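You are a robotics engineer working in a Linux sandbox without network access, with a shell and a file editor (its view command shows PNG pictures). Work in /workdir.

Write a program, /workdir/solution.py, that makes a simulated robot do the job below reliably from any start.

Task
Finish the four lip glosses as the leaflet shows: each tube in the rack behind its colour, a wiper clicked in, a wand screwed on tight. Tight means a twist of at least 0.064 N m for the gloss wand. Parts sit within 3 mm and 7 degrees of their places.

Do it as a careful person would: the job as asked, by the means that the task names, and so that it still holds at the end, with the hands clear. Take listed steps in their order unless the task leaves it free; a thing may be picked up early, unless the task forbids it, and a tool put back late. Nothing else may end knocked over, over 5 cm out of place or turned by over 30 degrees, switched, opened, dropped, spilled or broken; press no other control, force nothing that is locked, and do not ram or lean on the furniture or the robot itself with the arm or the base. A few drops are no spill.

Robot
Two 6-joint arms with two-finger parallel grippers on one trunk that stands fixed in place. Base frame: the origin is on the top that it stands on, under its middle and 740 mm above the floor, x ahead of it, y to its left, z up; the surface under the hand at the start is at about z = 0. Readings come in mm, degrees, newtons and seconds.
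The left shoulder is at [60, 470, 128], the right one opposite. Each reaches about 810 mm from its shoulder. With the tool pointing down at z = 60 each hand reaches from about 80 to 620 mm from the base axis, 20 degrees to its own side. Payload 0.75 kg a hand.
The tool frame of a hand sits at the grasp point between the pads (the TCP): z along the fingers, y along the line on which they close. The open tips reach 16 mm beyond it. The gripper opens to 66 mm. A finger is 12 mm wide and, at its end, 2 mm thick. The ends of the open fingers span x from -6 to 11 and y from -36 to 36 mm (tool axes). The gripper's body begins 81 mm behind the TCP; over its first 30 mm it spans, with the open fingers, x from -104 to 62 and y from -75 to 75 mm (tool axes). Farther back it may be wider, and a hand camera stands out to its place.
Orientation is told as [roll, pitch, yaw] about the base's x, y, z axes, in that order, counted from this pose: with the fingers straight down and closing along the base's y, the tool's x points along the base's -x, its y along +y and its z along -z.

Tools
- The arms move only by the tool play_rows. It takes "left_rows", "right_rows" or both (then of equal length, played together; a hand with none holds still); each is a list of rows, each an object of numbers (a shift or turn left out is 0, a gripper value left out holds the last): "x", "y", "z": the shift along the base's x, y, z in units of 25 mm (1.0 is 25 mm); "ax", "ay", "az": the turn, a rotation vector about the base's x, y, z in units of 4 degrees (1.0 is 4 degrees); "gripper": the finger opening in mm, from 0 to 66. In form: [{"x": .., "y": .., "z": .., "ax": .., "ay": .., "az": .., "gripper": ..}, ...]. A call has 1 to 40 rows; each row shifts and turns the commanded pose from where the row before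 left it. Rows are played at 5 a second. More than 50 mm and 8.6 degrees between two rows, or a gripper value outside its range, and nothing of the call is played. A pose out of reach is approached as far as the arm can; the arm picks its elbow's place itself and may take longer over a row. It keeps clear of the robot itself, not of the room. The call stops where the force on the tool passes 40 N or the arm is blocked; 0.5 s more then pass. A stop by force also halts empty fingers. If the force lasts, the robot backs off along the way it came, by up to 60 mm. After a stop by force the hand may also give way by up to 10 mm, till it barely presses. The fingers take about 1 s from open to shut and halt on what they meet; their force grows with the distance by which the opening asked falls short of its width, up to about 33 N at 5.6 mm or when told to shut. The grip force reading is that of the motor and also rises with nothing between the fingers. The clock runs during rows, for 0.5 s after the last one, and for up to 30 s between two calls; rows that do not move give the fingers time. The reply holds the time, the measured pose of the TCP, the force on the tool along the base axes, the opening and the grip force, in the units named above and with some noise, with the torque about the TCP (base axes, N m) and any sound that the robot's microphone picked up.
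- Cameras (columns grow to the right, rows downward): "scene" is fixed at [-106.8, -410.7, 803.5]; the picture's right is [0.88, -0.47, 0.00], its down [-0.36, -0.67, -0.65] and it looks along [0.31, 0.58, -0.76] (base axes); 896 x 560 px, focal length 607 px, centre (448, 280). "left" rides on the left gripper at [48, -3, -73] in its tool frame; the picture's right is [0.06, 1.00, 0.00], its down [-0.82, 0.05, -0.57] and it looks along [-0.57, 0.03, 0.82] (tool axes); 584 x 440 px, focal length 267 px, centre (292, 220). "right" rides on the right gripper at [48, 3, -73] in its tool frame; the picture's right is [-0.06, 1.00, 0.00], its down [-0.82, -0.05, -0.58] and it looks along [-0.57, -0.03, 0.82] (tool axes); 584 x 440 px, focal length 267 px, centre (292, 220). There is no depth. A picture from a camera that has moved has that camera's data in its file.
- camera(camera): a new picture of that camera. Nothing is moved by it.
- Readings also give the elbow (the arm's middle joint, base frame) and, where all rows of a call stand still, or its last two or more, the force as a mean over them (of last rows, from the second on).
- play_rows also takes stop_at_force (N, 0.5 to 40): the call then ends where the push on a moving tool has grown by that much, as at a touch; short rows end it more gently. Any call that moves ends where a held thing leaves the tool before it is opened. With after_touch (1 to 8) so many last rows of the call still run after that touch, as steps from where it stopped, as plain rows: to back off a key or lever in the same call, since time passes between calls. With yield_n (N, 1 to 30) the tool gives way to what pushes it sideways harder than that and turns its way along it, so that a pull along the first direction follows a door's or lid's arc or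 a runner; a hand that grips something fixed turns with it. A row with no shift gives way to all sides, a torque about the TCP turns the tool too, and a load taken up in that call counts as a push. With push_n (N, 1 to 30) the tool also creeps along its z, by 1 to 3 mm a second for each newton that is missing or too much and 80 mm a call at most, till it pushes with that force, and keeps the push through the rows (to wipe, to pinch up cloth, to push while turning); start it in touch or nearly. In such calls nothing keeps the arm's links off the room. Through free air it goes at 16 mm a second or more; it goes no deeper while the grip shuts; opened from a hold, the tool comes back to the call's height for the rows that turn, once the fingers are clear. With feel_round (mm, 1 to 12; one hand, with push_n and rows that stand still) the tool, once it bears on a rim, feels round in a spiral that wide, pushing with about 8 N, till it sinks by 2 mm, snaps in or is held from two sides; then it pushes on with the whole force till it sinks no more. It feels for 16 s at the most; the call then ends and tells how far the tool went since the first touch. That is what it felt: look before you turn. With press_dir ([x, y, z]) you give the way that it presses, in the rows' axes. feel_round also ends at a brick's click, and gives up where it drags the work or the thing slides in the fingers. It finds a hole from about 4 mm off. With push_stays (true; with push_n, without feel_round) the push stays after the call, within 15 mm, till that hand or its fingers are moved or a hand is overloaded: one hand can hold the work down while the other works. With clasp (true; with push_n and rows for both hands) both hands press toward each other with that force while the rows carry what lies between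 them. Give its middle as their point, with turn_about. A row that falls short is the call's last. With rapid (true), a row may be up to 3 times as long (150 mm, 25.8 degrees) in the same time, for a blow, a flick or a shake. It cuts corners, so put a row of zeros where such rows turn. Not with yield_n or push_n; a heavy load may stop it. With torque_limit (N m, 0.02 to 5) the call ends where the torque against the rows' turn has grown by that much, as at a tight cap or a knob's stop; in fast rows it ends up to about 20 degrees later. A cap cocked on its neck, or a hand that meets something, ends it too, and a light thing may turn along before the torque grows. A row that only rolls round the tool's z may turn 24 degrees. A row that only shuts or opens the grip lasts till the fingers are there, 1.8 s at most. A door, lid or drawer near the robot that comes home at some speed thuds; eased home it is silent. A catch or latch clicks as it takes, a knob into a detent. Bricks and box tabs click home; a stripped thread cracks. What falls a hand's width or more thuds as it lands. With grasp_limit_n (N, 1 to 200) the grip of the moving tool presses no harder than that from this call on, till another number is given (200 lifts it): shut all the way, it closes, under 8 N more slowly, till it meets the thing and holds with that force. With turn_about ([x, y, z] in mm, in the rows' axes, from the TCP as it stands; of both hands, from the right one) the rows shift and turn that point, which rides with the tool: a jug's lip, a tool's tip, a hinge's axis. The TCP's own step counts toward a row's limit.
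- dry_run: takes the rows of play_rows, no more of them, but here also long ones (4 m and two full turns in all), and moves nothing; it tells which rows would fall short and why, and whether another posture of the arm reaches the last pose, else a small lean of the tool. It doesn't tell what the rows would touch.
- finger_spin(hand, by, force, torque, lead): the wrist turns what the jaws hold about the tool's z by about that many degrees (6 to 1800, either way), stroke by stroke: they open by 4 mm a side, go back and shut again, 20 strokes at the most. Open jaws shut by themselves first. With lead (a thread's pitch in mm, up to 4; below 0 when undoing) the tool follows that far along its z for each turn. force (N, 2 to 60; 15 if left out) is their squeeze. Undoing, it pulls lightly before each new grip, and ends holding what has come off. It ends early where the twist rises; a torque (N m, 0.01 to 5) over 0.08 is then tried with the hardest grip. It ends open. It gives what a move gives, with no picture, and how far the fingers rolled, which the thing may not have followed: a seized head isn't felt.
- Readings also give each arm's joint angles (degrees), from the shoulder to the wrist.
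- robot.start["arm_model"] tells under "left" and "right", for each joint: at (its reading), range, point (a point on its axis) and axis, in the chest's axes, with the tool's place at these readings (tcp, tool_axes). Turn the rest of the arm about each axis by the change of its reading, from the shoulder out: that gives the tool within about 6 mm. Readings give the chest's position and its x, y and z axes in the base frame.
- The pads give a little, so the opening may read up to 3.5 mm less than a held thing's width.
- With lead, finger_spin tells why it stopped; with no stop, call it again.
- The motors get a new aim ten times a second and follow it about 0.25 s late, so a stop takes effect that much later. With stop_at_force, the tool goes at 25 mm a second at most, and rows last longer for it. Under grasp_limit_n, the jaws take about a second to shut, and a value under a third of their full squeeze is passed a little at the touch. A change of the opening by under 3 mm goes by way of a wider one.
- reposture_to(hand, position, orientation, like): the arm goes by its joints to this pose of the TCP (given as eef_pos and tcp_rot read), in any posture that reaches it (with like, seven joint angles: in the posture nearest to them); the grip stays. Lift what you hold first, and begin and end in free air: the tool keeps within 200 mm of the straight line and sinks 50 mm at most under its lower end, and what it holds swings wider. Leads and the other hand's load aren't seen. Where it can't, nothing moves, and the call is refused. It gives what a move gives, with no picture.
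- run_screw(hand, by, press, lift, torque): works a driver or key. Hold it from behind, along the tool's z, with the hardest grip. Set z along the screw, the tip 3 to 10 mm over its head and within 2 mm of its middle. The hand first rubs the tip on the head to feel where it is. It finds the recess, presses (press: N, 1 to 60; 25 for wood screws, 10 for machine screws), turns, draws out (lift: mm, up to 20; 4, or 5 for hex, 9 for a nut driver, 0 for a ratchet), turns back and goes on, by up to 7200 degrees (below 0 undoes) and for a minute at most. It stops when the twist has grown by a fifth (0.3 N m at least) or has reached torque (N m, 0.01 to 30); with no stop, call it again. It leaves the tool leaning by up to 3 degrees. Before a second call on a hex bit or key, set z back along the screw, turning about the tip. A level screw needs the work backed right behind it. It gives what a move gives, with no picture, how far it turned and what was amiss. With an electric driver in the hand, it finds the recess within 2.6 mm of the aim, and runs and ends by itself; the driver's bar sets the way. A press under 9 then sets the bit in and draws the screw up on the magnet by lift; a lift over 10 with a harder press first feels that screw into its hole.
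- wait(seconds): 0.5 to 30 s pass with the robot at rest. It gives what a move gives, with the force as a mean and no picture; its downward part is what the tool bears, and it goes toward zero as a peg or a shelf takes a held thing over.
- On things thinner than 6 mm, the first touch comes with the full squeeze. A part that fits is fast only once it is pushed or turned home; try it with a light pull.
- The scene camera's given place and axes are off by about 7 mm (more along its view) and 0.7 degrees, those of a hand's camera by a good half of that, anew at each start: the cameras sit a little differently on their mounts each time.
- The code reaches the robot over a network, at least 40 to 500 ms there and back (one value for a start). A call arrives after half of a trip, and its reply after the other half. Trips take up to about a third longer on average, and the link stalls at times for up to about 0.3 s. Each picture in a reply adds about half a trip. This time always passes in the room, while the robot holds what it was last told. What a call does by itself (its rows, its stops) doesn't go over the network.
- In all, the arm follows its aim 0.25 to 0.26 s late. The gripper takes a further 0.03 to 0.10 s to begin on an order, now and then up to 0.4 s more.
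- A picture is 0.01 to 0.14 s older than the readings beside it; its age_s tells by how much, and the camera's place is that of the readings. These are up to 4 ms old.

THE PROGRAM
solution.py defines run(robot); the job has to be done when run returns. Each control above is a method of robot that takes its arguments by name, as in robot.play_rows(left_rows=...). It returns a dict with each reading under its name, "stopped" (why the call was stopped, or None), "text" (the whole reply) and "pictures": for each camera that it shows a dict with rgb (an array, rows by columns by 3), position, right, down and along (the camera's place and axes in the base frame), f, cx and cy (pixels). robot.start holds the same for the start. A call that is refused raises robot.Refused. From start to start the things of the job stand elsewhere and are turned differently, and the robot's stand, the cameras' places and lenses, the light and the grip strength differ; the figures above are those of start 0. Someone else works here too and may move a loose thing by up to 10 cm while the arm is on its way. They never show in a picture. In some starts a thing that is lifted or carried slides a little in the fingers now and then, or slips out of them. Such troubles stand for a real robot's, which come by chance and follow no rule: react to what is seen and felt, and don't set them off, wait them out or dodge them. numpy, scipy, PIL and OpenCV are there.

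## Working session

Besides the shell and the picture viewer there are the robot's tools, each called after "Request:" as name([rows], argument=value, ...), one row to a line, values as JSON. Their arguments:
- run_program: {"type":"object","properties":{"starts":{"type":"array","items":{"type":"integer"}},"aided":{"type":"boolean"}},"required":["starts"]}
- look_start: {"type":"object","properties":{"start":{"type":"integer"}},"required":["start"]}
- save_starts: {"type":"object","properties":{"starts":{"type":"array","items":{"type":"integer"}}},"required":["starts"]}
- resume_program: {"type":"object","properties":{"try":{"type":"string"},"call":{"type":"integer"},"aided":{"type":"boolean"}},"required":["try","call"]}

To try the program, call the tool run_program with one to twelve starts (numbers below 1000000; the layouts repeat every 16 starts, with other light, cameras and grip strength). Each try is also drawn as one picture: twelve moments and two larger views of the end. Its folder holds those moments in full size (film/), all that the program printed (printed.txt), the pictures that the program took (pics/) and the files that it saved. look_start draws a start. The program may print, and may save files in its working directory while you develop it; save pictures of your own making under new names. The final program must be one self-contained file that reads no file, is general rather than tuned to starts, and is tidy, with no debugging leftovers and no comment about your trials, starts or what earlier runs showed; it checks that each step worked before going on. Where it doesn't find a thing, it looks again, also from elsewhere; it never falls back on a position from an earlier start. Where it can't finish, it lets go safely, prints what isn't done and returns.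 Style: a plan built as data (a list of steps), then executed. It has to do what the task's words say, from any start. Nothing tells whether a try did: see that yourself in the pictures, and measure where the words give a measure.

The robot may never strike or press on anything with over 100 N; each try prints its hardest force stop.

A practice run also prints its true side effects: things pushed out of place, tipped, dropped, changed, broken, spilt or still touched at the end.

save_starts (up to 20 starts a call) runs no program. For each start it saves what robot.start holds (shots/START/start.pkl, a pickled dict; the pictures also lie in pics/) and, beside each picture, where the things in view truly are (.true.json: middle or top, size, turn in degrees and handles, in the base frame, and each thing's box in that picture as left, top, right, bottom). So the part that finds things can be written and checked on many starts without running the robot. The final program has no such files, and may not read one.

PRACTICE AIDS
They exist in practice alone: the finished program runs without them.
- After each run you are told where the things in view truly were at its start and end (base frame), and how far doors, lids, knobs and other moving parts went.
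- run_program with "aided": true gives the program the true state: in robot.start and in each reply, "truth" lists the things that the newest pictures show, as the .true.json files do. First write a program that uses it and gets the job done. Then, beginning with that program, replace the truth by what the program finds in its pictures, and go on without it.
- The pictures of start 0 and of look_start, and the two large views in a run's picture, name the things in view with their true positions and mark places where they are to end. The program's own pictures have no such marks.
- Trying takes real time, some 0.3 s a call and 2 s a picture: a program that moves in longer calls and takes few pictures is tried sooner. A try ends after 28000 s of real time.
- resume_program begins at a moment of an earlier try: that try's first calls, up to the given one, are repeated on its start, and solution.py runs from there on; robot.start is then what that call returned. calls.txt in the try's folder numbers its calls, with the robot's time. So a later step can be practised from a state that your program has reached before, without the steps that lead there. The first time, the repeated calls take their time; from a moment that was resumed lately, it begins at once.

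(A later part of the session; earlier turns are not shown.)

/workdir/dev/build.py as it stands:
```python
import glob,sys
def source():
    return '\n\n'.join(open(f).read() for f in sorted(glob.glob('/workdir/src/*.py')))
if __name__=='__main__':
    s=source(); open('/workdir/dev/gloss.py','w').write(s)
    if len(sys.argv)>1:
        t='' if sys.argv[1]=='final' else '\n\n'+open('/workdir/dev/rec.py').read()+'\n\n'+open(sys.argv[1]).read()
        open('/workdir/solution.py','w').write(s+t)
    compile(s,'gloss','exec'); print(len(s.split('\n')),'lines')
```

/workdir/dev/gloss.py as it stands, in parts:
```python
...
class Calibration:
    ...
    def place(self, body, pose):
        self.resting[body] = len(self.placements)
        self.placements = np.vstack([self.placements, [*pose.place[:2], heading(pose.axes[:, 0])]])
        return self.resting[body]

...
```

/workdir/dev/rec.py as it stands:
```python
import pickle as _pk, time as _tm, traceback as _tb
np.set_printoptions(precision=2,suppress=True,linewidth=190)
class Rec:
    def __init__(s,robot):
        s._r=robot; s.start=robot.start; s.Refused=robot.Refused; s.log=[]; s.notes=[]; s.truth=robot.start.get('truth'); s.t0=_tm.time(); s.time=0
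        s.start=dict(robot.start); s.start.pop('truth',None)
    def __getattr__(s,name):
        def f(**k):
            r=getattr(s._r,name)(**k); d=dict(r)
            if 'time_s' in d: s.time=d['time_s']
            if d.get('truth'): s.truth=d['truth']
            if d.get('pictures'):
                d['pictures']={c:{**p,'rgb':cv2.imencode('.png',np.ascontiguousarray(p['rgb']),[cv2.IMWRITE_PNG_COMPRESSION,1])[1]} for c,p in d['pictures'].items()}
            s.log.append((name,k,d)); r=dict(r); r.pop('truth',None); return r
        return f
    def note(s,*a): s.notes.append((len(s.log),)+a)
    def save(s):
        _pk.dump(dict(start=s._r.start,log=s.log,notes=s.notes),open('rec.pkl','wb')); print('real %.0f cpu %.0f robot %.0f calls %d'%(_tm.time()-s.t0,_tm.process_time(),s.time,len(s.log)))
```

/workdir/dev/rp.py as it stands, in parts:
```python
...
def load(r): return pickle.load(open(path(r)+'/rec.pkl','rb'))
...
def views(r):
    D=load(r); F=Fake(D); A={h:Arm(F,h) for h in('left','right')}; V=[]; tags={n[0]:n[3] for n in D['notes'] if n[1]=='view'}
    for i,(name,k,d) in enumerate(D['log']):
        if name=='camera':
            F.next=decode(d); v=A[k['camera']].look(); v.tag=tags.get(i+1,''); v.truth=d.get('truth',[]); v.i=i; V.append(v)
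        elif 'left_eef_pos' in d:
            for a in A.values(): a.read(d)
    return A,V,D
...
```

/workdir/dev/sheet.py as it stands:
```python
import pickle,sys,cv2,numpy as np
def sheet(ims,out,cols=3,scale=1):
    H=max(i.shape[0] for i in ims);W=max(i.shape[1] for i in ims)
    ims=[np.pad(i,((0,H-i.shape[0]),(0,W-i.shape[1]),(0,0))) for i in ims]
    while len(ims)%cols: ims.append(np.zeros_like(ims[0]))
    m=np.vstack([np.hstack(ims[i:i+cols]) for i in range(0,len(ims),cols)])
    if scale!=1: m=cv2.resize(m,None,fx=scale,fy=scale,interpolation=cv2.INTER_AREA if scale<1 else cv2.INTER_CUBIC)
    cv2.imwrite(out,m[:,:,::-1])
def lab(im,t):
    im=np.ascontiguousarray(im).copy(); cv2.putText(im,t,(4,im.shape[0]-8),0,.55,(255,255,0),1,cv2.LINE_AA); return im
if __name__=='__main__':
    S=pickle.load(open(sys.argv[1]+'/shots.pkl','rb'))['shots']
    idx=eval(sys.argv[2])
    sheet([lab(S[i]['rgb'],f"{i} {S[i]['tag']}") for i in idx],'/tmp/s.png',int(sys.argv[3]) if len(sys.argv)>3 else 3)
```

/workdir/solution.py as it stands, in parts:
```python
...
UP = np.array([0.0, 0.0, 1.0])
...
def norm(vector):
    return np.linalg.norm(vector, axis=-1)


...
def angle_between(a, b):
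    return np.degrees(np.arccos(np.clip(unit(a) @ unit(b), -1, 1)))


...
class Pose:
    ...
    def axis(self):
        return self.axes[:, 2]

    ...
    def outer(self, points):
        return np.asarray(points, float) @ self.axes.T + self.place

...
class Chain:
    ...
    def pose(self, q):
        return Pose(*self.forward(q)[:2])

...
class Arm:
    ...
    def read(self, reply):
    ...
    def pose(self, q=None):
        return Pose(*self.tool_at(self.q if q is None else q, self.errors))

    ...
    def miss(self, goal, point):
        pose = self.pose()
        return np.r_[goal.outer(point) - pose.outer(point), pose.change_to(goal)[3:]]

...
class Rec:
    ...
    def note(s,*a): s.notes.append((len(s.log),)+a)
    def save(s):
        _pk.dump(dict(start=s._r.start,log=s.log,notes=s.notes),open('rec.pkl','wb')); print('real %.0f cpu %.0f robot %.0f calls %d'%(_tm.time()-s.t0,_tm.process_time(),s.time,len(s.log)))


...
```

```bash
cd /workdir; cat src/70_bench.py
```

```text
# ---------------------------------------------------------------- the bench

PARK = (240, 440, 280)
SURVEY = [(260, 370, -90), (340, 320, -90), (360, 170, 45), (300, 170, 90), (260, 270, 0), (180, 270, -90)]
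SEAT_TOPS = {TUBE: 64.0, WIPER: 68.5, WAND: 96.0}


class Bench:
    """What stands where, as the hands' cameras have seen it, and how the hands get about."""

    def __init__(self, robot):
        self.arms = [Arm(robot, "left"), Arm(robot, "right")]
        self.calibration = Calibration(self.arms)
        self.known = False      # whether what follows can be trusted
        self.order = None       # the colours of the rack's dots
        self.fixtures = {}      # by kind: rack, trays, leaflet
        self.loose = []         # parts that are still to be used
        self.mounted = {}       # by kind and colour: parts in the rack
        self.clicked = set()
        self.turned = dict.fromkeys(COLOURS, 0.0)
        self.parked = set()

    def blocks(self, *without):
        things = [*self.fixtures.values(), *self.loose, *self.mounted.values()]
        return [each for thing in things if thing not in without for each in thing.blocks()]

    def solids(self, *without):
        return Solids(ROOM + self.blocks(*without))

    def nearest_arm(self, point):
        return min(self.arms, key=lambda arm: norm(point - arm.shoulder))

    def seat(self, kind, colour):
        """A part as it will stand in the rack: a tube in its pocket, a wiper or a wand on that tube."""
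        pose = self.fixtures[RACK].pose @ Pose(at_height(POCKETS[self.order.index(colour)], SEAT_TOPS[kind]))
        return Thing(kind, pose, colour)

    def column(self, colour):
        return [part for part in self.mounted.values() if part.colour == colour]

    def set_rack(self, pose):
        rack = self.fixtures.setdefault(RACK, Thing(RACK, pose))
        for part in self.mounted.values():
            part.pose = pose @ rack.pose.inverse() @ part.pose
        rack.pose = pose

    # ------------------------------------------------------------ getting about

    def travel(self, arm, goal, width=None):
        """Take a hand up, across and down to the goal, with the other one parked."""
        for other in self.arms:
            if other is not arm:
                self.park(other)
        self.parked.discard(arm)
        self.move(arm, goal, width)

    def park(self, arm):
        if arm not in self.parked:
            self.move(arm, Pose(np.multiply(PARK, [1, arm.side, 1]), hand_axes(0)), OPEN)
            self.parked.add(arm)

    def move(self, arm, goal, width):
        width = None if arm.load else width
        balls, solids = hand_balls(max(arm.width, width or 0), arm.load), self.solids()
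        start, end = raised(arm.pose(), balls), raised(goal, balls)
        if start.place[2] > arm.pose().place[2] + 10:
            rise = arm.line(arm.q, start)
            arm.follow(rise[np.isfinite(rise).all(1)])
        last = arm.joints_for(end)
        if not np.isfinite(last).all():
            raise Trouble(f"the {arm.name} arm does not reach {goal.place.round()}")
        middle = arm.pose((arm.q + last) / 2)
        inward = unit((arm.shoulder - middle.place) * [1, 1, 0])
        vias = [arm.joints_for(middle.shifted(UP * up + inward * back))
                for up, back in ((30, 0), (60, 30), (30, 80), (110, 80), (60, 160), (110, -40))]
        paths = [arm.sweep(arm.q, last)] + [np.vstack([arm.sweep(arm.q, via), arm.sweep(via, last)])
                                            for via in vias if arm.chain.allows(via)]
        best = (-np.inf, None)
        for path in paths:
            gaps = clearance(arm, path, balls, solids)
            spare = gaps.min() - min(14, gaps[0] - 2, gaps[-1] - 2)
            best = max(best, (spare, path), key=lambda each: each[0])
            if spare >= 0:
                break
        if best[0] < -8:
            raise Trouble(f"the {arm.name} hand has no free way to {goal.place.round()}")
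        path = best[1]
        if end.place[2] > goal.place[2] + 1:
            path = np.vstack([path, last, last, arm.line(last, goal, 20)])
        arm.follow(path, width)

    def vantage(self, arm, poses, points, width, without=(), earlier=(), bias=0.0):
        """Of these tool poses, the free one that shows the points best and is least like the earlier views."""
        tools, solids = stack(poses), self.solids(*without)
        q = arm.joints_for(tools)
        costs = strain(arm, q) / 2 + bias + 8 * (1 - in_sight(arm, tools, points, width, solids))
        rays = unit(tools.place + tools.axes @ arm.mount().place - points.mean(0))
        for view in earlier:
            apart = norm(rays - unit(view.camera.place - points.mean(0)))
            costs += np.nan_to_num(4 * np.exp(-apart / 0.35) + 2 * np.exp(-np.abs(q[:, 5] - view.q[5]) / 50))
        for i in np.argsort(costs)[:np.isfinite(costs).sum()]:
            if clearance(arm, q[i], hand_balls(width, arm.load), self.solids()) > 8:
                return poses[i]
        raise Trouble(f"the {arm.name} camera has no free view of {points.mean(0).round()}")

    def look_round(self, arm, points, count, without=(), height=CLEAR + 22):
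        """Pictures of some points from different sides."""
        views = []
        for _ in range(count):
            poses = poses_around(arm, points.mean(0), height)
            if LEAFLET not in self.fixtures:
                poses = [pose for pose in poses if pose.place[0] < 400]
            detour = np.nan_to_num(np.abs(arm.joints_for(stack(poses)) - arm.q).max(1)) / 200
            self.travel(arm, self.vantage(arm, poses, points, OPEN, without, views, detour), OPEN)
            views.append(arm.look())
        return views

    # ------------------------------------------------------------ finding everything

    def survey(self, shift=0.0):
        """Look over the whole bench with both hands, and find all that the job still needs."""
        self.calibration.touched()
        views = []
        for arm in self.arms:
            for x, y, facing in SURVEY:
                self.travel(arm, Pose([x + shift, arm.side * (y + shift), 270], hand_axes(arm.side * facing, -25)), OPEN)
                views.append(arm.look())
            if not len(self.calibration.rows[arm]):
                self.calibration.see_fingers(views[-len(SURVEY):])
        views += self.survey_rack(views)
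        self.survey_trays(views)
        self.loose = []
        for kind in SLOTS:
            self.survey_slots(views, kind)
        for kind in (TUBE, WAND, WIPER):
            self.survey_strays(views, kind)
        self.name_colours(views)
        self.known = True

    def survey_rack(self, views):
        """Find the rack and calibrate by its dots. Gives the pictures that were taken for that."""
        for view in views:
            view.aim()
        if not self.order:
            orders = [found[1] for found in map(find_rack, views) if found]
            if not orders:
                raise Trouble("no picture shows the rack with its four colours")
            self.order = max(orders, key=orders.count)
        if not sum(map(self.sight_rack, views)):
            raise Trouble("no picture shows the rack")
        closer = []
        for arm in self.arms[::-1] if LEAFLET not in self.fixtures else []:
            closer += self.look_round(arm, self.fixtures[RACK].pose.outer(DOTS), 4, height=190)
        for view in closer:
            self.sight_rack(view)
        return closer

    def sight_rack(self, view):
        view.aim()
        found = find_rack(view, self.order)
        if found:
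            self.set_rack(self.calibration.see(view, RACK, found[0], *found[2:]))
        return bool(found)

    def survey_trays(self, views):
        for view in views:
            view.aim()
        poses = find_trays(views)
        if TUBE_TRAY in self.fixtures:
            options = [(kind, pose @ Pose(0 * UP, about_z(90 * i))) for kind in (TUBE_TRAY, WAND_TRAY) for pose in poses for i in range(4)]
            merits = [-norm(self.fixtures[kind].pose.change_to(pose)) for kind, pose in options]
        else:
            options = [(kind, pose @ Pose(0 * UP, about_z(90 * i))) for kind in (TUBE_TRAY, WAND_TRAY) for pose in poses for i in range(4)]
            merits = [sum(self.match_slot(views, part, pose @ Pose(slot), None)[1] ** 2
                          for part, (tray, slots) in SLOTS.items() if tray is kind for slot in slots) for kind, pose in options]
        merits = np.reshape(merits, (2, 2, 4))
        first = int(np.trace(merits.max(2)) < np.trace(merits.max(2)[::-1]))
        for i, j in enumerate((first, 1 - first)):
            kind, pose = options[8 * i + 4 * j + merits[i, j].argmax()]
            self.fixtures[kind] = Thing(kind, pose)
        for kind in (TUBE_TRAY, WAND_TRAY):
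            tray = self.fixtures[kind]
            screens = Solids(self.fixtures[RACK].blocks() + self.fixtures[WAND_TRAY].blocks()[1:])
            self.calibration.see_outline(views, tray, screens)
        self.set_rack(self.calibration.pose_of(RACK))
        for kind in (TUBE_TRAY, WAND_TRAY):
            self.fixtures[kind].pose = self.calibration.pose_of(kind)
        for view in views:
            view.aim()
        self.fixtures[LEAFLET] = Thing(LEAFLET, find_leaflet(views))

    def match_slot(self, views, kind, pose, screens):
        return match(best_views(views, pose.place), kind, [pose], [2.5, 2.5, 1, 0, 0, 0], screens, (6, 4, 2))

    def lacking(self, kind):
        return len(COLOURS) - sum(part.kind is kind for part in [*self.loose, *self.mounted.values()])

    def survey_slots(self, views, kind):
        tray, slots = SLOTS[kind]
        found = [self.match_slot(views, kind, self.fixtures[tray].pose @ Pose(slot), self.solids()) for slot in slots]
        for part, score in sorted(found, key=lambda each: -each[1]):
            if score > kind.sure - 0.1 and self.lacking(kind):
                self.loose.append(part)

    def survey_strays(self, views, kind):
        """Find the parts that are not in their trays' slots, and make sure of each from close by."""
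        if not self.lacking(kind):
            return
        known = self.blocks(self.fixtures[TUBE_TRAY], self.fixtures[WAND_TRAY]) + self.fixtures[WAND_TRAY].blocks()[1:]
        found = [match_stray(best_views(views, point), kind, point, self.solids()) for point in blobs(views, kind, known)]
        for part, score in sorted(found, key=lambda each: -each[1]):
            if not self.lacking(kind) or score < 0.3:
                return
            if any(norm(part.heart() - other.heart()) < 0.8 * kind.width for other in self.loose):
                continue
            closer = self.look_round(self.nearest_arm(part.heart()), part.landmarks(), 3)
            part, score = match_stray(closer, kind, part.heart(), self.solids())
            rival = match_stray(closer, WAND, part.heart(), self.solids())[1] if kind is TUBE else 0
            if score > max(kind.sure, rival):
                part.stray = True
                self.loose.append(part)

    def name_colours(self, views):
        tubes = [part for part in self.loose if part.kind is TUBE]
        hues = [tube_hue(best_views(views, tube.heart()), tube) for tube in tubes]
        wanted = [colour for colour in COLOURS if (TUBE, colour) not in self.mounted]
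        best = min(itertools.permutations(wanted, len(tubes)),
                   key=lambda colours: sum(wrap(hue - TUBE_HUES[colour]) ** 2 for hue, colour in zip(hues, colours)))
        for tube, colour in zip(tubes, best):
            tube.colour = colour
```

```bash
cd /workdir; cat src/80_carry.py src/85_finish.py src/90_plan.py; cat dev/t23.py dev/rp.py
```

```text
# ---------------------------------------------------------------- carrying a part to its seat

Carry = collections.namedtuple("Carry", "cost arm part hold spin shifts opening")
ENTRIES = {TUBE: (4, 11, 18, 23), WIPER: (3, 8), WAND: (5, 14, 30, 44, 51)}      # depths by which a part is let in
RETRIES = [(0, 0), (0, 0), (1.5, 0), (-1.5, 0), (0, 1.5), (0, -1.5), (3, 0), (-3, 0)]


def spun(pose, spin):
    return pose @ Pose(0 * UP, about_z(spin))


def seat_spin(bench, arm, seat, hold):
    shifts = [0 * UP, ENTRIES[seat.kind][-1] * UP]
    return best_spin(arm, seat, hold, shifts, seat.kind.width + 10, bench.solids(*bench.column(seat.colour)))


def plan_carry(bench, parts, seat):
    """The easiest way to take one of the parts to the seat. A stray goes first, while the rack has room."""
    ways = {part: (way_out(part, bench.solids(part)), bench.solids(part)) for part in parts}
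    best = Carry(np.inf, *[None] * 6)
    for lean, arm in itertools.product((0, 10, 20, 30, 40, 50, 55, 60, 65, 70), bench.arms):
        bonuses = {part: 14 * part.stray for part in parts if part.upright() or lean > 30}
        if not bonuses or lean / 8 - max(bonuses.values()) > best.cost:
            continue
        hold = hold_of(seat.kind, lean)
        base = lean / 8 + seat_spin(bench, arm, seat, hold)[0]
        for part, (play, extra) in itertools.product(bonuses, ((11, 0), (6, 2.5))):
            if base + extra - bonuses[part] < best.cost:
                shifts, solids = ways[part]
                cost, spin = best_spin(arm, part, hold, shifts, seat.kind.width + play, solids)
                if base + extra + cost - bonuses[part] < best.cost:
                    best = Carry(base + extra + cost - bonuses[part], arm, part, hold, spin, shifts, seat.kind.width + play)
    if best.part is None:
        raise Trouble(f"no hand can bring a {seat.kind.name} to the {seat.colour} pocket")
    return best


def refit(bench, view, part, slack):
    """Bring a part's place up to date from one picture. Its height and its tilt are known better than that."""
    level = np.abs(part.pose.axes[2]) < 0.7
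    guesses = [part.pose.shifted(shift) for shift in box(*[(-slack, 0, slack)] * 2, (0,))]
    spread = [*np.where(level, slack, 0.6), *np.where(level | (not part.stray), 0, 3)]
    found, score = match([view], part.kind, guesses, spread, bench.solids(part))
    if score < part.kind.sure - 0.15 or norm(found.pose.place - part.pose.place) > 3 * slack:
        raise Trouble(f"the {part.kind.name} is not where it was seen")
    part.pose = found.pose


def look_from_near(bench, arm, pose, points, steps, without=()):
    """A picture of some points, from the tool's pose or from as little beside it as shows them."""
    poses = poses_beside(pose, steps)
    width = arm.width if arm.load else OPEN
    best = bench.vantage(arm, poses, points, width, without, bias=norm(stack(poses).place - pose.place) / 60)
    bench.travel(arm, best, width)
    return arm.look()


def glide(arm, goal, point, step):
    """Work a point of the tool toward its goal in straight steps, each of which makes up for the last."""
    for left in range(int(norm(arm.miss(goal, point)[:3]) / step), -1, -1):
        way = goal.place - arm.pose().place
        arm.go(goal.shifted(-UP * way[2] * left / (left + 1)), step / 2)
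    arm.settle(goal, point)


def take(bench, carry):
    """Find the part again, close the fingers on it and lift it clear. Gives the tool's pose at the grasp."""
    _, arm, part, hold, spin, shifts, opening = carry

    def grasp(shift):
        return (spun(part.pose, spin) @ hold.inverse()).shifted(shift)

    above = raised(grasp(shifts[-1]), hand_balls(OPEN))
    refit(bench, look_from_near(bench, arm, above, part.landmarks(), (-30, 0, 30), (part,)), part, 4)
    lowest = raised(grasp(shifts[-1]), hand_balls(opening), part.balls()[:, 2:].sum(1).max() + 10)
    nears = [lowest.shifted(UP * rise) for rise in (0, 8, 16, 28, 44)]
    gaps = clearance(arm, arm.joints_for(stack(nears)), hand_balls(opening), bench.solids())
    near = nears[np.argmax(np.minimum(gaps, 7))]
    bench.travel(arm, near, opening)
    refit(bench, arm.look(), part, 2)
    arm.settle(grasp(shifts[-1] + UP * (near.place - grasp(shifts[-1]).place)[2]), part.kind.pad, 1.5, 3, 2.5)
    for shift in shifts[::-1]:
        glide(arm, grasp(shift), part.kind.pad, 16)
    width = arm.grip(0, part.kind.squeeze)
    if not 0.65 * part.kind.width < width < part.kind.width + 2.5:
        arm.grip(opening)
        raise Trouble(f"the fingers shut to {width:.1f} mm, not on the {part.kind.name}")
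    origin, arm.load = arm.pose(), Thing(part.kind, hold, part.colour)
    bench.loose.remove(part)
    for shift in shifts[1:]:
        arm.go(origin.shifted(shift), 8)
    arm.go(raised(origin.shifted(shifts[-1]), hand_balls(width, arm.load)), 12)
    return origin


def check_load(view):
    """Measure how the part lies in the fingers: it may have slid or swung."""
    load = view.arm.load
    pad = Pose(load.kind.pad)
    held = [view.tool @ load.pose]
    slid = [view.tool @ pad @ Pose(0 * UP, turn([0, swung, 0])) @ pad.inverse() @ load.pose @ Pose(UP * slide * load.kind.length)
            for slide in (0.06, -0.06, -0.13, -0.2) for swung in (-12, 0, 12)]
    spread = [2, 0.7, 2, 1, 4, 1.5 * (load.kind is TUBE)]
    found, score = match([view], load.kind, held, spread, None)
    if score < 0.75:
        other, better = match([view], load.kind, slid, spread, None)
        if better > score + 0.1:
            found, score = other, better
    if score < 0.2 or view.width < 0.6 * load.kind.width:
        raise Trouble(f"the {load.kind.name} is not in the fingers")
    load.pose = view.tool.inverse() @ found.pose


def see_rack(bench, view):
    """The rack's pose as one picture has it, or None. The bench follows suit."""
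    rack, load, found = bench.fixtures[RACK], view.arm.load, find_rack(view, bench.order)
    screens = Solids(ROOM + bench.blocks(rack) + (placed(load.blocks(), view.tool) if load else []))
    moved = found and norm(found[0].place - rack.pose.place) > 6
    pose, score = fit([view], RACK.shape, found[0] if moved else rack.pose, [3, 3, 1.5, 0.3, 0.3, 1.5], (8, 5, 3, 2), screens)
    if score < 0.5:
        return None
    bench.set_rack(Pose(at_height(pose.place, 0), about_z(heading(pose.axes[:, 0]))))
    return pose


def find_seat(bench, arm, colour):
    """With the part held high, look for the rack, which may have been moved. Gives the part's spin for its seat."""
    for attempt in range(6):
        seat, rack = bench.seat(arm.load.kind, colour), bench.fixtures[RACK].pose
        spin = seat_spin(bench, arm, seat, arm.load.pose)[1]
        if spin is None:
            raise Trouble(f"the {colour} pocket is out of this grasp's reach")
        above = raised(spun(seat.pose, spin) @ arm.load.pose.inverse(), hand_balls(arm.width, arm.load), CLEAR + 25 * bool(attempt))
        points = rack.outer(DOTS + ring(8, 0)[::8, None]).reshape(-1, 3) + 70 * bool(attempt) * about_z(100 * attempt)[0]
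        view = look_from_near(bench, arm, above, points, (-80, -40, 0, 40, 80))
        check_load(view)
        if see_rack(bench, view) and norm(bench.seat(arm.load.kind, colour).pose.change_to(seat.pose)) < 12:
            return spin
    raise Trouble("the rack is not where it was seen")


def aim_at_mouth(bench, arm, colour, spin):
    """Look at the part and at the opening that takes it in one picture. Gives the part's pose at that mouth."""
    kind, entry = arm.load.kind, ENTRIES[arm.load.kind][-1] - 1
    mouth = spun(bench.seat(kind, colour).pose, spin).shifted(UP * entry)
    below = bench.column(colour)[-1:]
    if below:
        points = below[0].pose.outer(ring(7, 0)[::4])
    else:
        dots = bench.fixtures[RACK].pose.outer(DOTS)
        points = (dots[norm(dots - mouth.outer(-UP * kind.length)).argsort()[:3]] + ring(8, 0)[::8, None]).reshape(-1, 3)
    hover = (mouth @ arm.load.pose.inverse()).shifted(UP * (24 if below else 44))
    view = look_from_near(bench, arm, hover, points, (-44, -22, 0, 22, 44), below)
    check_load(view)
    planned, rack = bench.fixtures[RACK].pose, see_rack(bench, view)
    if rack:
        mouth = rack @ planned.inverse() @ mouth
    elif not below:
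        raise Trouble("the rack does not show from close by")
    for part in below:
        guess = Pose(at_height(part.pose.place, part.pose.place[2] + (rack.place[2] if rack else 0)), part.pose.axes)
        screens = Solids(bench.blocks(part) + placed(arm.load.blocks(), view.tool))
        guesses = [guess.shifted(shift) for shift in box(*[(-2.5, 0, 2.5)] * 2, (0,))]
        found, score = match([view], part.kind, guesses, [2, 2, 0.5, 1, 1, 0], screens, (5, 3, 2))
        if score < 0.25:
            raise Trouble(f"the {colour} {part.kind.name} does not show in the rack")
        mouth = Pose(at_height(found.pose.place, mouth.place[2]), mouth.axes)
    return mouth


def let_in(arm, goal, depths):
    """Lower the hand from the goal by these depths in turn, until something holds it up. Tells how deep it got."""
    for last, depth in zip((0,) + depths, depths):
        arm.follow(arm.joints_for(stack([goal.shifted(-UP * each) for each in np.linspace(last, depth, 4)[1:]])), touching=True)
        reached = goal.place[2] - arm.pose().place[2]
        if reached < depth - 4:
            break
    return reached


def release(arm):
    opening, arm.load = arm.load.kind.width + 10, None
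    arm.grip(opening)
    arm.go(raised(arm.pose().shifted(UP * 30), hand_balls(opening)), 14)


def put(bench, arm, colour):
    """Let the part that the hand holds into its seat, and let go of it."""
    kind, spin = arm.load.kind, find_seat(bench, arm, colour)
    for offset in RETRIES:
        mouth = aim_at_mouth(bench, arm, colour, spin)
        goal, tip = (mouth @ Pose([*offset, 0])) @ arm.load.pose.inverse(), arm.load.pose.outer(-UP * kind.length)
        arm.go(at_level(goal, arm.pose()), 15)
        arm.go(goal.shifted(UP * 12), 12)
        glide(arm, goal.shifted(UP * 3), tip, 5)
        if let_in(arm, goal, ENTRIES[kind]) > 0.5 * ENTRIES[kind][-1]:
            return release(arm)
        arm.go(arm.pose().shifted(UP * 25), 8)
    raise Trouble(f"the {kind.name} does not go into its seat")


def at_level(goal, pose):
    return Pose(at_height(goal.place, pose.place[2]), goal.axes)


def put_back(bench, carry, origin):
    """Set the part down where it was taken."""
    arm = carry.arm
    origin = origin @ carry.hold @ arm.load.pose.inverse()
    height = ENTRIES[arm.load.kind][-1]
    bench.travel(arm, origin.shifted(carry.shifts[-1] + UP * (height + 15)))
    glide(arm, origin.shifted(carry.shifts[-1] + UP * height), arm.load.pose.outer(-UP * arm.load.kind.length), 6)
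    let_in(arm, origin.shifted(carry.shifts[-1] + UP * height), ENTRIES[arm.load.kind])


def see_seated(bench, arm, kind, colour):
    """Look whether the part stands in its seat, and if so enter it as mounted."""
    seat = bench.seat(kind, colour)
    view = look_from_near(bench, arm, arm.pose(), seat.landmarks()[:4], (-40, 0, 40), bench.column(colour))
    guesses = [seat.pose.shifted(shift) for shift in box(*[(-2.5, 0, 2.5)] * 2, (0,))]
    part, score = match([view], kind, guesses, [2, 2, 1.5, 1, 1, 0], bench.solids())
    if score < 0.3 or norm(part.pose.place - seat.pose.place) > 5:
        raise Trouble(f"the {kind.name} does not stand in the {colour} seat")
    bench.mounted[kind, colour] = seat


def mount(bench, kind, colour):
    """Bring a part of this kind to its seat in the column of this colour."""
    parts = [part for part in bench.loose if part.kind is kind and part.colour in (None, colour)]
    if not parts:
        raise Trouble(f"no {kind.name} for the {colour} gloss is in the pictures")
    carry = plan_carry(bench, parts, bench.seat(kind, colour))
    arm, snaps = carry.arm, carry.arm.snaps
    try:
        origin = take(bench, carry)
        try:
            put(bench, arm, colour)
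        except Trouble:
            if arm.load and arm.width > 0.6 * kind.width:
                put_back(bench, carry, origin)
            raise
    finally:
        if arm.load:
            release(arm)
    see_seated(bench, arm, kind, colour)
    if kind is WIPER and arm.snaps > snaps:
        bench.clicked.add(colour)
# ---------------------------------------------------------------- clicking and screwing

PITCH = 2.75           # of the wand's thread, which has two turns
CAP_OPENING = 32.0


def click(bench, colour):
    """Press the wiper into the tube's neck with the fingertips, until it snaps."""
    if colour in bench.clicked:
        return
    wiper, solids = bench.mounted[WIPER, colour], bench.solids(*bench.column(colour))
    hold = Pose([3.5, 0, 16], FINGERS_DOWN)
    plans = [(*best_spin(arm, wiper, hold, [0 * UP], 6, solids), arm) for arm in bench.arms]
    _, spin, arm = min(plans, key=lambda plan: plan[0] + 2 * (plan[2] in bench.parked))
    if spin is None:
        raise Trouble(f"no hand reaches the {colour} wiper from above")
    above = raised(spun(wiper.pose, spin) @ hold.inverse(), hand_balls(OPEN))
    view = look_from_near(bench, arm, above, wiper.landmarks()[:4], (-25, 0, 25), bench.column(colour))
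    see_rack(bench, view)
    refit(bench, view, wiper, 2.5)
    goal, snaps = spun(wiper.pose, spin) @ hold.inverse(), arm.snaps
    bench.travel(arm, goal.shifted(UP * 14), 6)
    glide(arm, goal.shifted(UP * 4), hold.place, 6)
    for depth in (4, 10, 16, 22, 28, 34):
        stopped = arm.play(arm.joints_for(stack([goal.shifted(-UP * (depth - left)) for left in (3, 0, 0)])), touching=True)
        if stopped or arm.snaps > snaps:
            break
    arm.go(raised(arm.pose().shifted(UP * 30), hand_balls(6)), 10)
    if arm.snaps == snaps:
        raise Trouble(f"the {colour} wiper did not snap in")
    bench.clicked.add(colour)


def over_cap(arm, top, roll):
    """The posture with the pads round a cap whose top is there, and the wrist rolled clockwise by so much."""
    return np.r_[arm.joints_for(Pose(top - UP * 6, FINGERS_DOWN))[:5], arm.chain.sense * roll]


def free_rolls(bench, arm, wand):
    """The longest run of wrist rolls over the cap at which the hand stays clear of everything."""
    rolls = np.arange(-140, 141, 10)
    q = np.array([over_cap(arm, wand.pose.place - UP * 5, roll) for roll in rolls])
    if not arm.chain.allows(q).all():
        raise Trouble(f"the {arm.name} hand does not reach the {wand.colour} wand from above")
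    free = clearance(arm, q, hand_balls(CAP_OPENING), bench.solids(*bench.column(wand.colour))) > 6
    run = max((list(rolls[[i for i, _ in group]]) for clear, group in itertools.groupby(enumerate(free), lambda each: each[1]) if clear),
              key=len, default=[0])
    if run[-1] - run[0] < 50:
        raise Trouble(f"there is no room to turn the {wand.colour} wand")
    return run[0], run[-1] - 25 * (run[-1] < rolls[-1])


def tighten(bench, colour):
    """Screw the wand down stroke by stroke, and draw it tight against the end of its thread."""
    wand = bench.mounted[WAND, colour]
    arm = bench.nearest_arm(wand.pose.place)
    first, last = free_rolls(bench, arm, wand)
    above = raised(arm.pose(over_cap(arm, wand.pose.place, first)), hand_balls(OPEN), CLEAR + 10)
    view = look_from_near(bench, arm, above, wand.landmarks(), (-25, 0, 25), bench.column(colour))
    see_rack(bench, view)
    refit(bench, view, wand, 2.5)

    def posture(roll, further=0.0):
        return over_cap(arm, wand.pose.place - UP * PITCH * min(bench.turned[colour] + further, 720) / 360, roll)

    def twist(by, step, limit):
        """Turn the cap on, and tell whether the twist grew to the limit."""
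        start = arm.chain.sense * arm.q[5]
        stopped = arm.play(np.linspace(arm.q, posture(start + by, by), int(by / step) + 2)[1:], torque_limit=limit)
        bench.turned[colour] += arm.chain.sense * arm.q[5] - start
        return bool(stopped)

    bench.travel(arm, arm.pose(posture(first)).shifted(UP * 34), CAP_OPENING)
    arm.settle(arm.pose(posture(first)).shifted(UP * 32), (0, 0, 11), 1.5, 3, 2.5)
    glide(arm, arm.pose(posture(first)), (0, 0, 11), 16)
    tight, budget = False, bench.turned[colour] + 1100
    try:
        while not tight:
            if abs(arm.grip(0) - WAND.width) > 3:
                raise Trouble(f"the fingers do not hold the {colour} cap")
            while not tight and last - arm.chain.sense * arm.q[5] > 10:
                tight = twist(min(100, last - arm.chain.sense * arm.q[5]), 8, 0.06) and twist(26, 1.5, 0.13)
            arm.grip(CAP_OPENING)
            if not tight:
                if bench.turned[colour] > budget:
                    raise Trouble(f"the {colour} wand turns without getting tight")
                arm.follow(arm.sweep(arm.q, posture(first)))
                arm.settle(arm.pose(posture(first)), (0, 0, 11), 1, 1.5, 3, 3)
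    finally:
        arm.grip(CAP_OPENING)
        arm.go(raised(arm.pose().shifted(UP * 30), hand_balls(CAP_OPENING)), 14)
    if bench.turned[colour] < 480:
        raise Trouble(f"the {colour} wand stuck after {bench.turned[colour]:.0f} degrees")
# ---------------------------------------------------------------- the plan

Step = collections.namedtuple("Step", "text colour action arguments")
TRIES = 4


def build_plan():
    """The leaflet's steps: all tubes, then all wipers, then all wands."""
    plan = [Step("stand the tube in the rack", colour, mount, (TUBE, colour)) for colour in COLOURS]
    for colour in COLOURS:
        plan.append(Step("set a wiper in the neck", colour, mount, (WIPER, colour)))
        plan.append(Step("click the wiper in", colour, click, (colour,)))
    plan += [Step("set a wand in the tube", colour, mount, (WAND, colour)) for colour in COLOURS]
    plan += [Step("screw the wand tight", colour, tighten, (colour,)) for colour in COLOURS]
    return plan


def carry_out(bench, step, troubles):
    """Do one step; after trouble, look over the bench anew and try again. Tells whether it worked."""
    for attempt in range(TRIES):
        try:
            if not bench.known:
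                bench.survey(shift=(0, 0, 20, -20)[attempt])
            step.action(bench, *step.arguments)
            return True
        except troubles as trouble:
            print(f"{step.colour}, {step.text}: {trouble}")
            bench.known = False
    return False


def run(robot):
    bench, troubles, undone = Bench(robot), (Trouble, robot.Refused), []
    for step in build_plan():
        if any(step.colour == earlier.colour for earlier in undone) or not carry_out(bench, step, troubles):
            undone.append(step)
    for arm in bench.arms:
        try:
            bench.park(arm)
        except troubles as trouble:
            print(f"parking: {trouble}")
    for step in undone:
        print(f"Not done: {step.colour}, {step.text}")
    if not undone:
        print("All four glosses are finished.")
from rp import *
import json,time
def truth(k):
    T={}
    for f in glob.glob(f'../shots/{k}/pics/*.true.json'):
        d=json.load(open(f)); d=d if isinstance(d,list) else d.get('things',d)
        for t in d: T[t['name'],tuple(t['centre'])]=t
    return list(T.values())
class R0:
    def __init__(s,k): s.start=pickle.load(open(f'/workdir/shots/{k}/start.pkl','rb'))
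AZ={(0,'wand'):174,(1,'wand'):-176,(4,'wand'):32,(7,'wand'):177,(11,'wand'):-169,(1,'wiper'):174,(7,'wiper'):93}
def bench_of(k,sign=1):
    B=Bench(R0(k)); B.order=list(COLOURS)
    for t in truth(k):
        n=t['name']; c=np.array(t['centre'],float)
        for K in (RACK,TUBE_TRAY,WAND_TRAY):
            if K.name in n: B.fixtures[K]=Thing(K,tpose(t))
        if 'leaflet' in n: B.fixtures[LEAFLET]=Thing(LEAFLET,tpose(t)@Pose([0,-96.5,0],about_z(90)))
        if 'tray' in n: continue
        for K in (TUBE,WIPER,WAND):
            if K.name in n:
                tilt=t['tilt'] if t['tilt']>30 else 0; az=AZ.get((k,K.name),t['yaw']+90*sign) if tilt else t['yaw']
                ax=about_z(az)@turn([0,tilt,0]); p=Thing(K,Pose(c+ax[:,2]*K.length/2,ax),n.split()[0] if K is TUBE else None)
                p.stray=abs(p.pose.place[2]-SLOTS[K][1][0,2])>2; B.loose.append(p)
    return B
if __name__=='__main__':
  for k in map(int,sys.argv[1:]):
    for sign in ((1,-1) if k in(3,5,6,10,13) else (1,)):
        B=bench_of(k,sign); t0=time.time(); print(k,sign,end=' ')
        for kind in (TUBE,WIPER,WAND):
            for col in COLOURS:
                parts=[p for p in B.loose if p.kind is kind and p.colour in(None,col)]
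                if not parts: print('none',end=' '); B.mounted[kind,col]=B.seat(kind,col); continue
                try:
                    c=plan_carry(B,parts,B.seat(kind,col)); B.loose.remove(c.part); lean=angle_between(c.hold.axis,-UP)
                    print('%s%.0f:%.0f%s%s%s'%(c.arm.name[0].upper(),lean,c.cost+14*c.part.stray,'*'*int(c.part.stray),'d'*(len(c.shifts)>1),'n'*(c.opening<kind.width+8)),end=' ')
                except Trouble as e: print('FAIL',end=' ')
                B.mounted[kind,col]=B.seat(kind,col)
            print('|',end=' ')
        for col in COLOURS:
            w=B.mounted[WAND,col]
            try: a,b=free_rolls(B,B.nearest_arm(w.pose.place),w); print(b-a,end=' ')
            except Trouble as e: print('FAIL',end=' ')
        print('%.0fs'%(time.time()-t0))
import pickle,glob,sys
import gloss
from gloss import *
from sheet import sheet,lab
np.set_printoptions(precision=2,suppress=True,linewidth=190)
def path(r): return r if '/' in r else '/workdir/runs/'+r
def load(r): return pickle.load(open(path(r)+'/rec.pkl','rb'))
def decode(d):
    d=dict(d); d['pictures']={c:{**p,'rgb':cv2.imdecode(p['rgb'],1)} for c,p in d['pictures'].items()}; return d
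class Fake:
    def __init__(s,D): s.start=D['start']; s.next=None
    def camera(s,camera): return s.next
def views(r):
    D=load(r); F=Fake(D); A={h:Arm(F,h) for h in('left','right')}; V=[]; tags={n[0]:n[3] for n in D['notes'] if n[1]=='view'}
    for i,(name,k,d) in enumerate(D['log']):
        if name=='camera':
            F.next=decode(d); v=A[k['camera']].look(); v.tag=tags.get(i+1,''); v.truth=d.get('truth',[]); v.i=i; V.append(v)
        elif 'left_eef_pos' in d:
            for a in A.values(): a.read(d)
    return A,V,D
def u8(v): return np.clip(v.rgb*1.15,0,255).astype('u1')
def zoom(v,P,k=4,w=70,dots=(),raw=False):
    c=v.pixels(np.array(P,float)); x,y=(c-w).round().astype(int)
    im=cv2.warpAffine(u8(v),np.array([[k,0,-x*k+(k-1)/2],[0,k,-y*k+(k-1)/2]],float),(2*w*k,2*w*k),flags=cv2.INTER_CUBIC)
    for px,col in dots:
        for u in np.atleast_2d(px):
            q=((u-[x,y])*k+(k-1)/2)
            if np.abs(q).max()<5000: cv2.circle(im,tuple(q.round().astype(int).tolist()),1,col,-1)
    return im
def outl(v,shape,pose): return np.vstack([v.pixels(v.outline(pose.outer(s[0]))[0]) for s in shape])
def things(V,name):
    T=[]
    for v in V:
        for t in v.truth:
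            if name in t['name'] and not any(norm(np.array(u['centre'])-t['centre'])<8 for u in T): T.append(t)
    return T
def tpose(t): return Pose([t['centre'][0],t['centre'][1],0],about_z(t['yaw']))
```

View /workdir/start0/pics/000_scene.png

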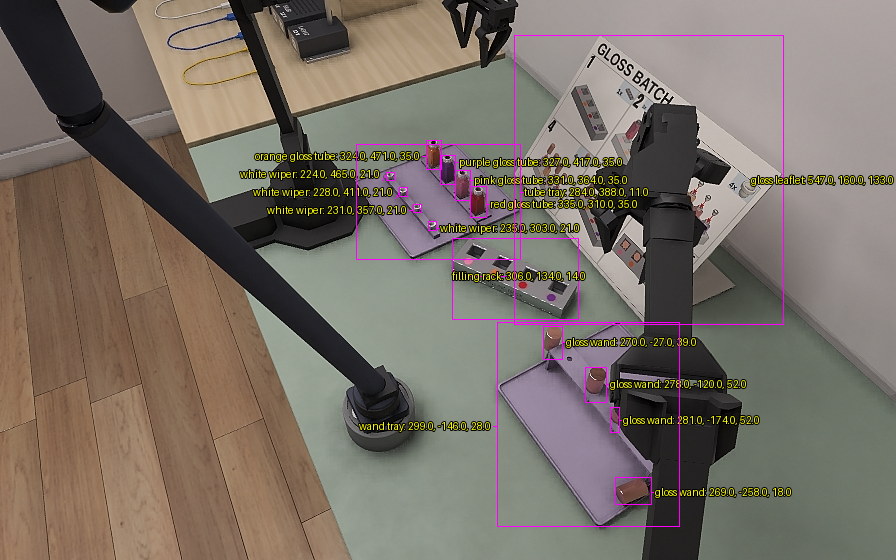

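```bash
cd /workdir/dev; cat > trace.py <<'EOF'
# ---- development tracer
_R=None; _depth=[0]; _tf=None; _B=[None]
def _say(*a):
    _tf.write('%4d %6.0f %s%s\n'%(len(_R.log),_R.time,'  '*_depth[0],' '.join(str(x) for x in a))); _tf.flush()
def _near(kind,c):
    T=[t for t in (_R.truth or []) if kind.name in t['name'] and ('tray' in kind.name)==('tray' in t['name'])]
    if not T: return ''
    t=min(T,key=lambda t:norm(np.array(t['centre'])-c)); return 'err%s tilt%s'%((c-np.array(t['centre'])).round(1),t.get('tilt'))
def _fmt(x):
    if isinstance(x,Thing):
        c=x.pose.outer([0,0,-getattr(x.kind,'length',-27)/2])
        return '<%s %s %s ax%s %s>'%(x.kind.name,x.colour or '',x.pose.place.round(1),x.pose.axis.round(2),_near(x.kind,c))
    if isinstance(x,Pose): return 'P%s%s'%(x.place.round(1),x.axis.round(2))
    if isinstance(x,Kind): return x.name
    if isinstance(x,Arm): return x.name
    if isinstance(x,View): return 'view%d'%x.i
    if isinstance(x,Bench) or isinstance(x,Solids): return ''
    if type(x).__name__=='Carry': return 'cost %.1f %s %s lean %.0f spin %s n%d open %.0f'%(x.cost,_fmt(x.arm),_fmt(x.part),angle_between(x.hold.axis,-UP),x.spin,len(x.shifts),x.opening)
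    if isinstance(x,(list,tuple)): return '['+' '.join(_fmt(y) for y in x[:5])+']'
    if isinstance(x,np.ndarray): return str(x.round(1)) if x.size<8 else 'arr'
    if isinstance(x,(float,np.floating)): return '%.2f'%x
    return str(x)
def _wrap(owner,name,before=True,after=None):
    f=owner[name] if isinstance(owner,dict) else getattr(owner,name)
    def g(*a,**k):
        if before: _say(name,*[_fmt(x) for x in a])
        _depth[0]+=1
        try: r=f(*a,**k)
        except Exception as e:
            _depth[0]-=1; _say(name,'RAISED',repr(e)); raise
        _depth[0]-=1
        if after: 
            t=after(r,*a,**k)
            if t is not None: _say(name,'->',t)
        return r
    g.__name__=name
    if isinstance(owner,dict): owner[name]=g
    else: setattr(owner,name,g)
def _install():
    G=globals()
    def look(v,arm):
        v.i=len(_R.log)-1; _R.note('view',arm.name,'',arm.errors)
    _wrap(Arm,'look',False,look)
    def mt(r,views,kind,*a,**k):
        if len(views)==1: _R.note('match',views[0].i,kind.name,r[0].pose.place,r[0].pose.axes,r[1],views[0].errors); return '%s %s %.2f'%(_fmt(views[0]),_fmt(r[0]),r[1])
    _wrap(G,'match',False,mt)
    def sv(r,B,*a,**k):
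        _B[0]=B; _R.note('bench',[(t.kind.name,t.colour,t.stray,t.pose.place,t.pose.axes) for t in [*B.fixtures.values(),*B.loose,*B.mounted.values()]],[a.errors for a in B.arms])
        return ''.join('\n'+' '*16+_fmt(t)+' stray'*t.stray for t in [*B.fixtures.values(),*B.loose])+''.join('\n'+' '*16+str(a.errors.round(2)) for a in B.arms)
    _wrap(Bench,'survey',True,sv)
    _wrap(Arm,'settle',False,lambda r,arm,goal,point,*a,**k:arm.miss(goal,point).round(1))
    _wrap(Arm,'grip',False,lambda r,arm,*a,**k:'%s: %.1f'%(a,r))
    _wrap(Arm,'call',False,lambda r,arm,rows,**k:'%s STOP %s f%s tw %.3f'%(arm.name,r,arm.force,arm.twist) if r else None)
    res=lambda r,*a,**k:_fmt(r)
    for n in ('plan_carry','match_stray','see_rack','find_seat','aim_at_mouth','let_in','free_rolls'):
        if n in G: _wrap(G,n,False,res)
    for n in _MORE:
        if n in G: _wrap(G,n,True,lambda r,*a,**k:None if r is None else _fmt(r))
    _wrap(G,'check_load',False,lambda r,view:_fmt(view.arm.load.pose))
_MORE=('mount','take','put','put_back','see_seated','click','tighten','release','regrasp','inspect')
_src_run=run
def run(robot):
    global _R,_tf
    _R=Rec(robot); _tf=open('trace.txt','w'); _install()
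    try: _src_run(_R)
    except Exception: _tb.print_exc(); _say(_tb.format_exc())
    finally: _R.save()
EOF
python build.py trace.py; python -c "
import re;s=open('/workdir/solution.py').read();compile(s,'x','exec')"; python - <<'EOF'
import json,glob
for k in range(16):
    print(k, sorted(glob.glob(f'/workdir/shots/{k}/pics/*.true.json'))[:1])
EOF
```

```text
1709 lines
0 ['/workdir/shots/0/pics/000_left.true.json']
1 ['/workdir/shots/1/pics/000_left.true.json']
2 ['/workdir/shots/2/pics/000_left.true.json']
3 ['/workdir/shots/3/pics/000_left.true.json']
4 ['/workdir/shots/4/pics/000_left.true.json']
5 ['/workdir/shots/5/pics/000_left.true.json']
6 ['/workdir/shots/6/pics/000_left.true.json']
7 ['/workdir/shots/7/pics/000_left.true.json']
8 ['/workdir/shots/8/pics/000_left.true.json']
9 ['/workdir/shots/9/pics/000_left.true.json']
10 ['/workdir/shots/10/pics/000_left.true.json']
11 ['/workdir/shots/11/pics/000_left.true.json']
12 ['/workdir/shots/12/pics/000_left.true.json']
13 ['/workdir/shots/13/pics/000_left.true.json']
14 ['/workdir/shots/14/pics/000_left.true.json']
15 ['/workdir/shots/15/pics/000_left.true.json']
```

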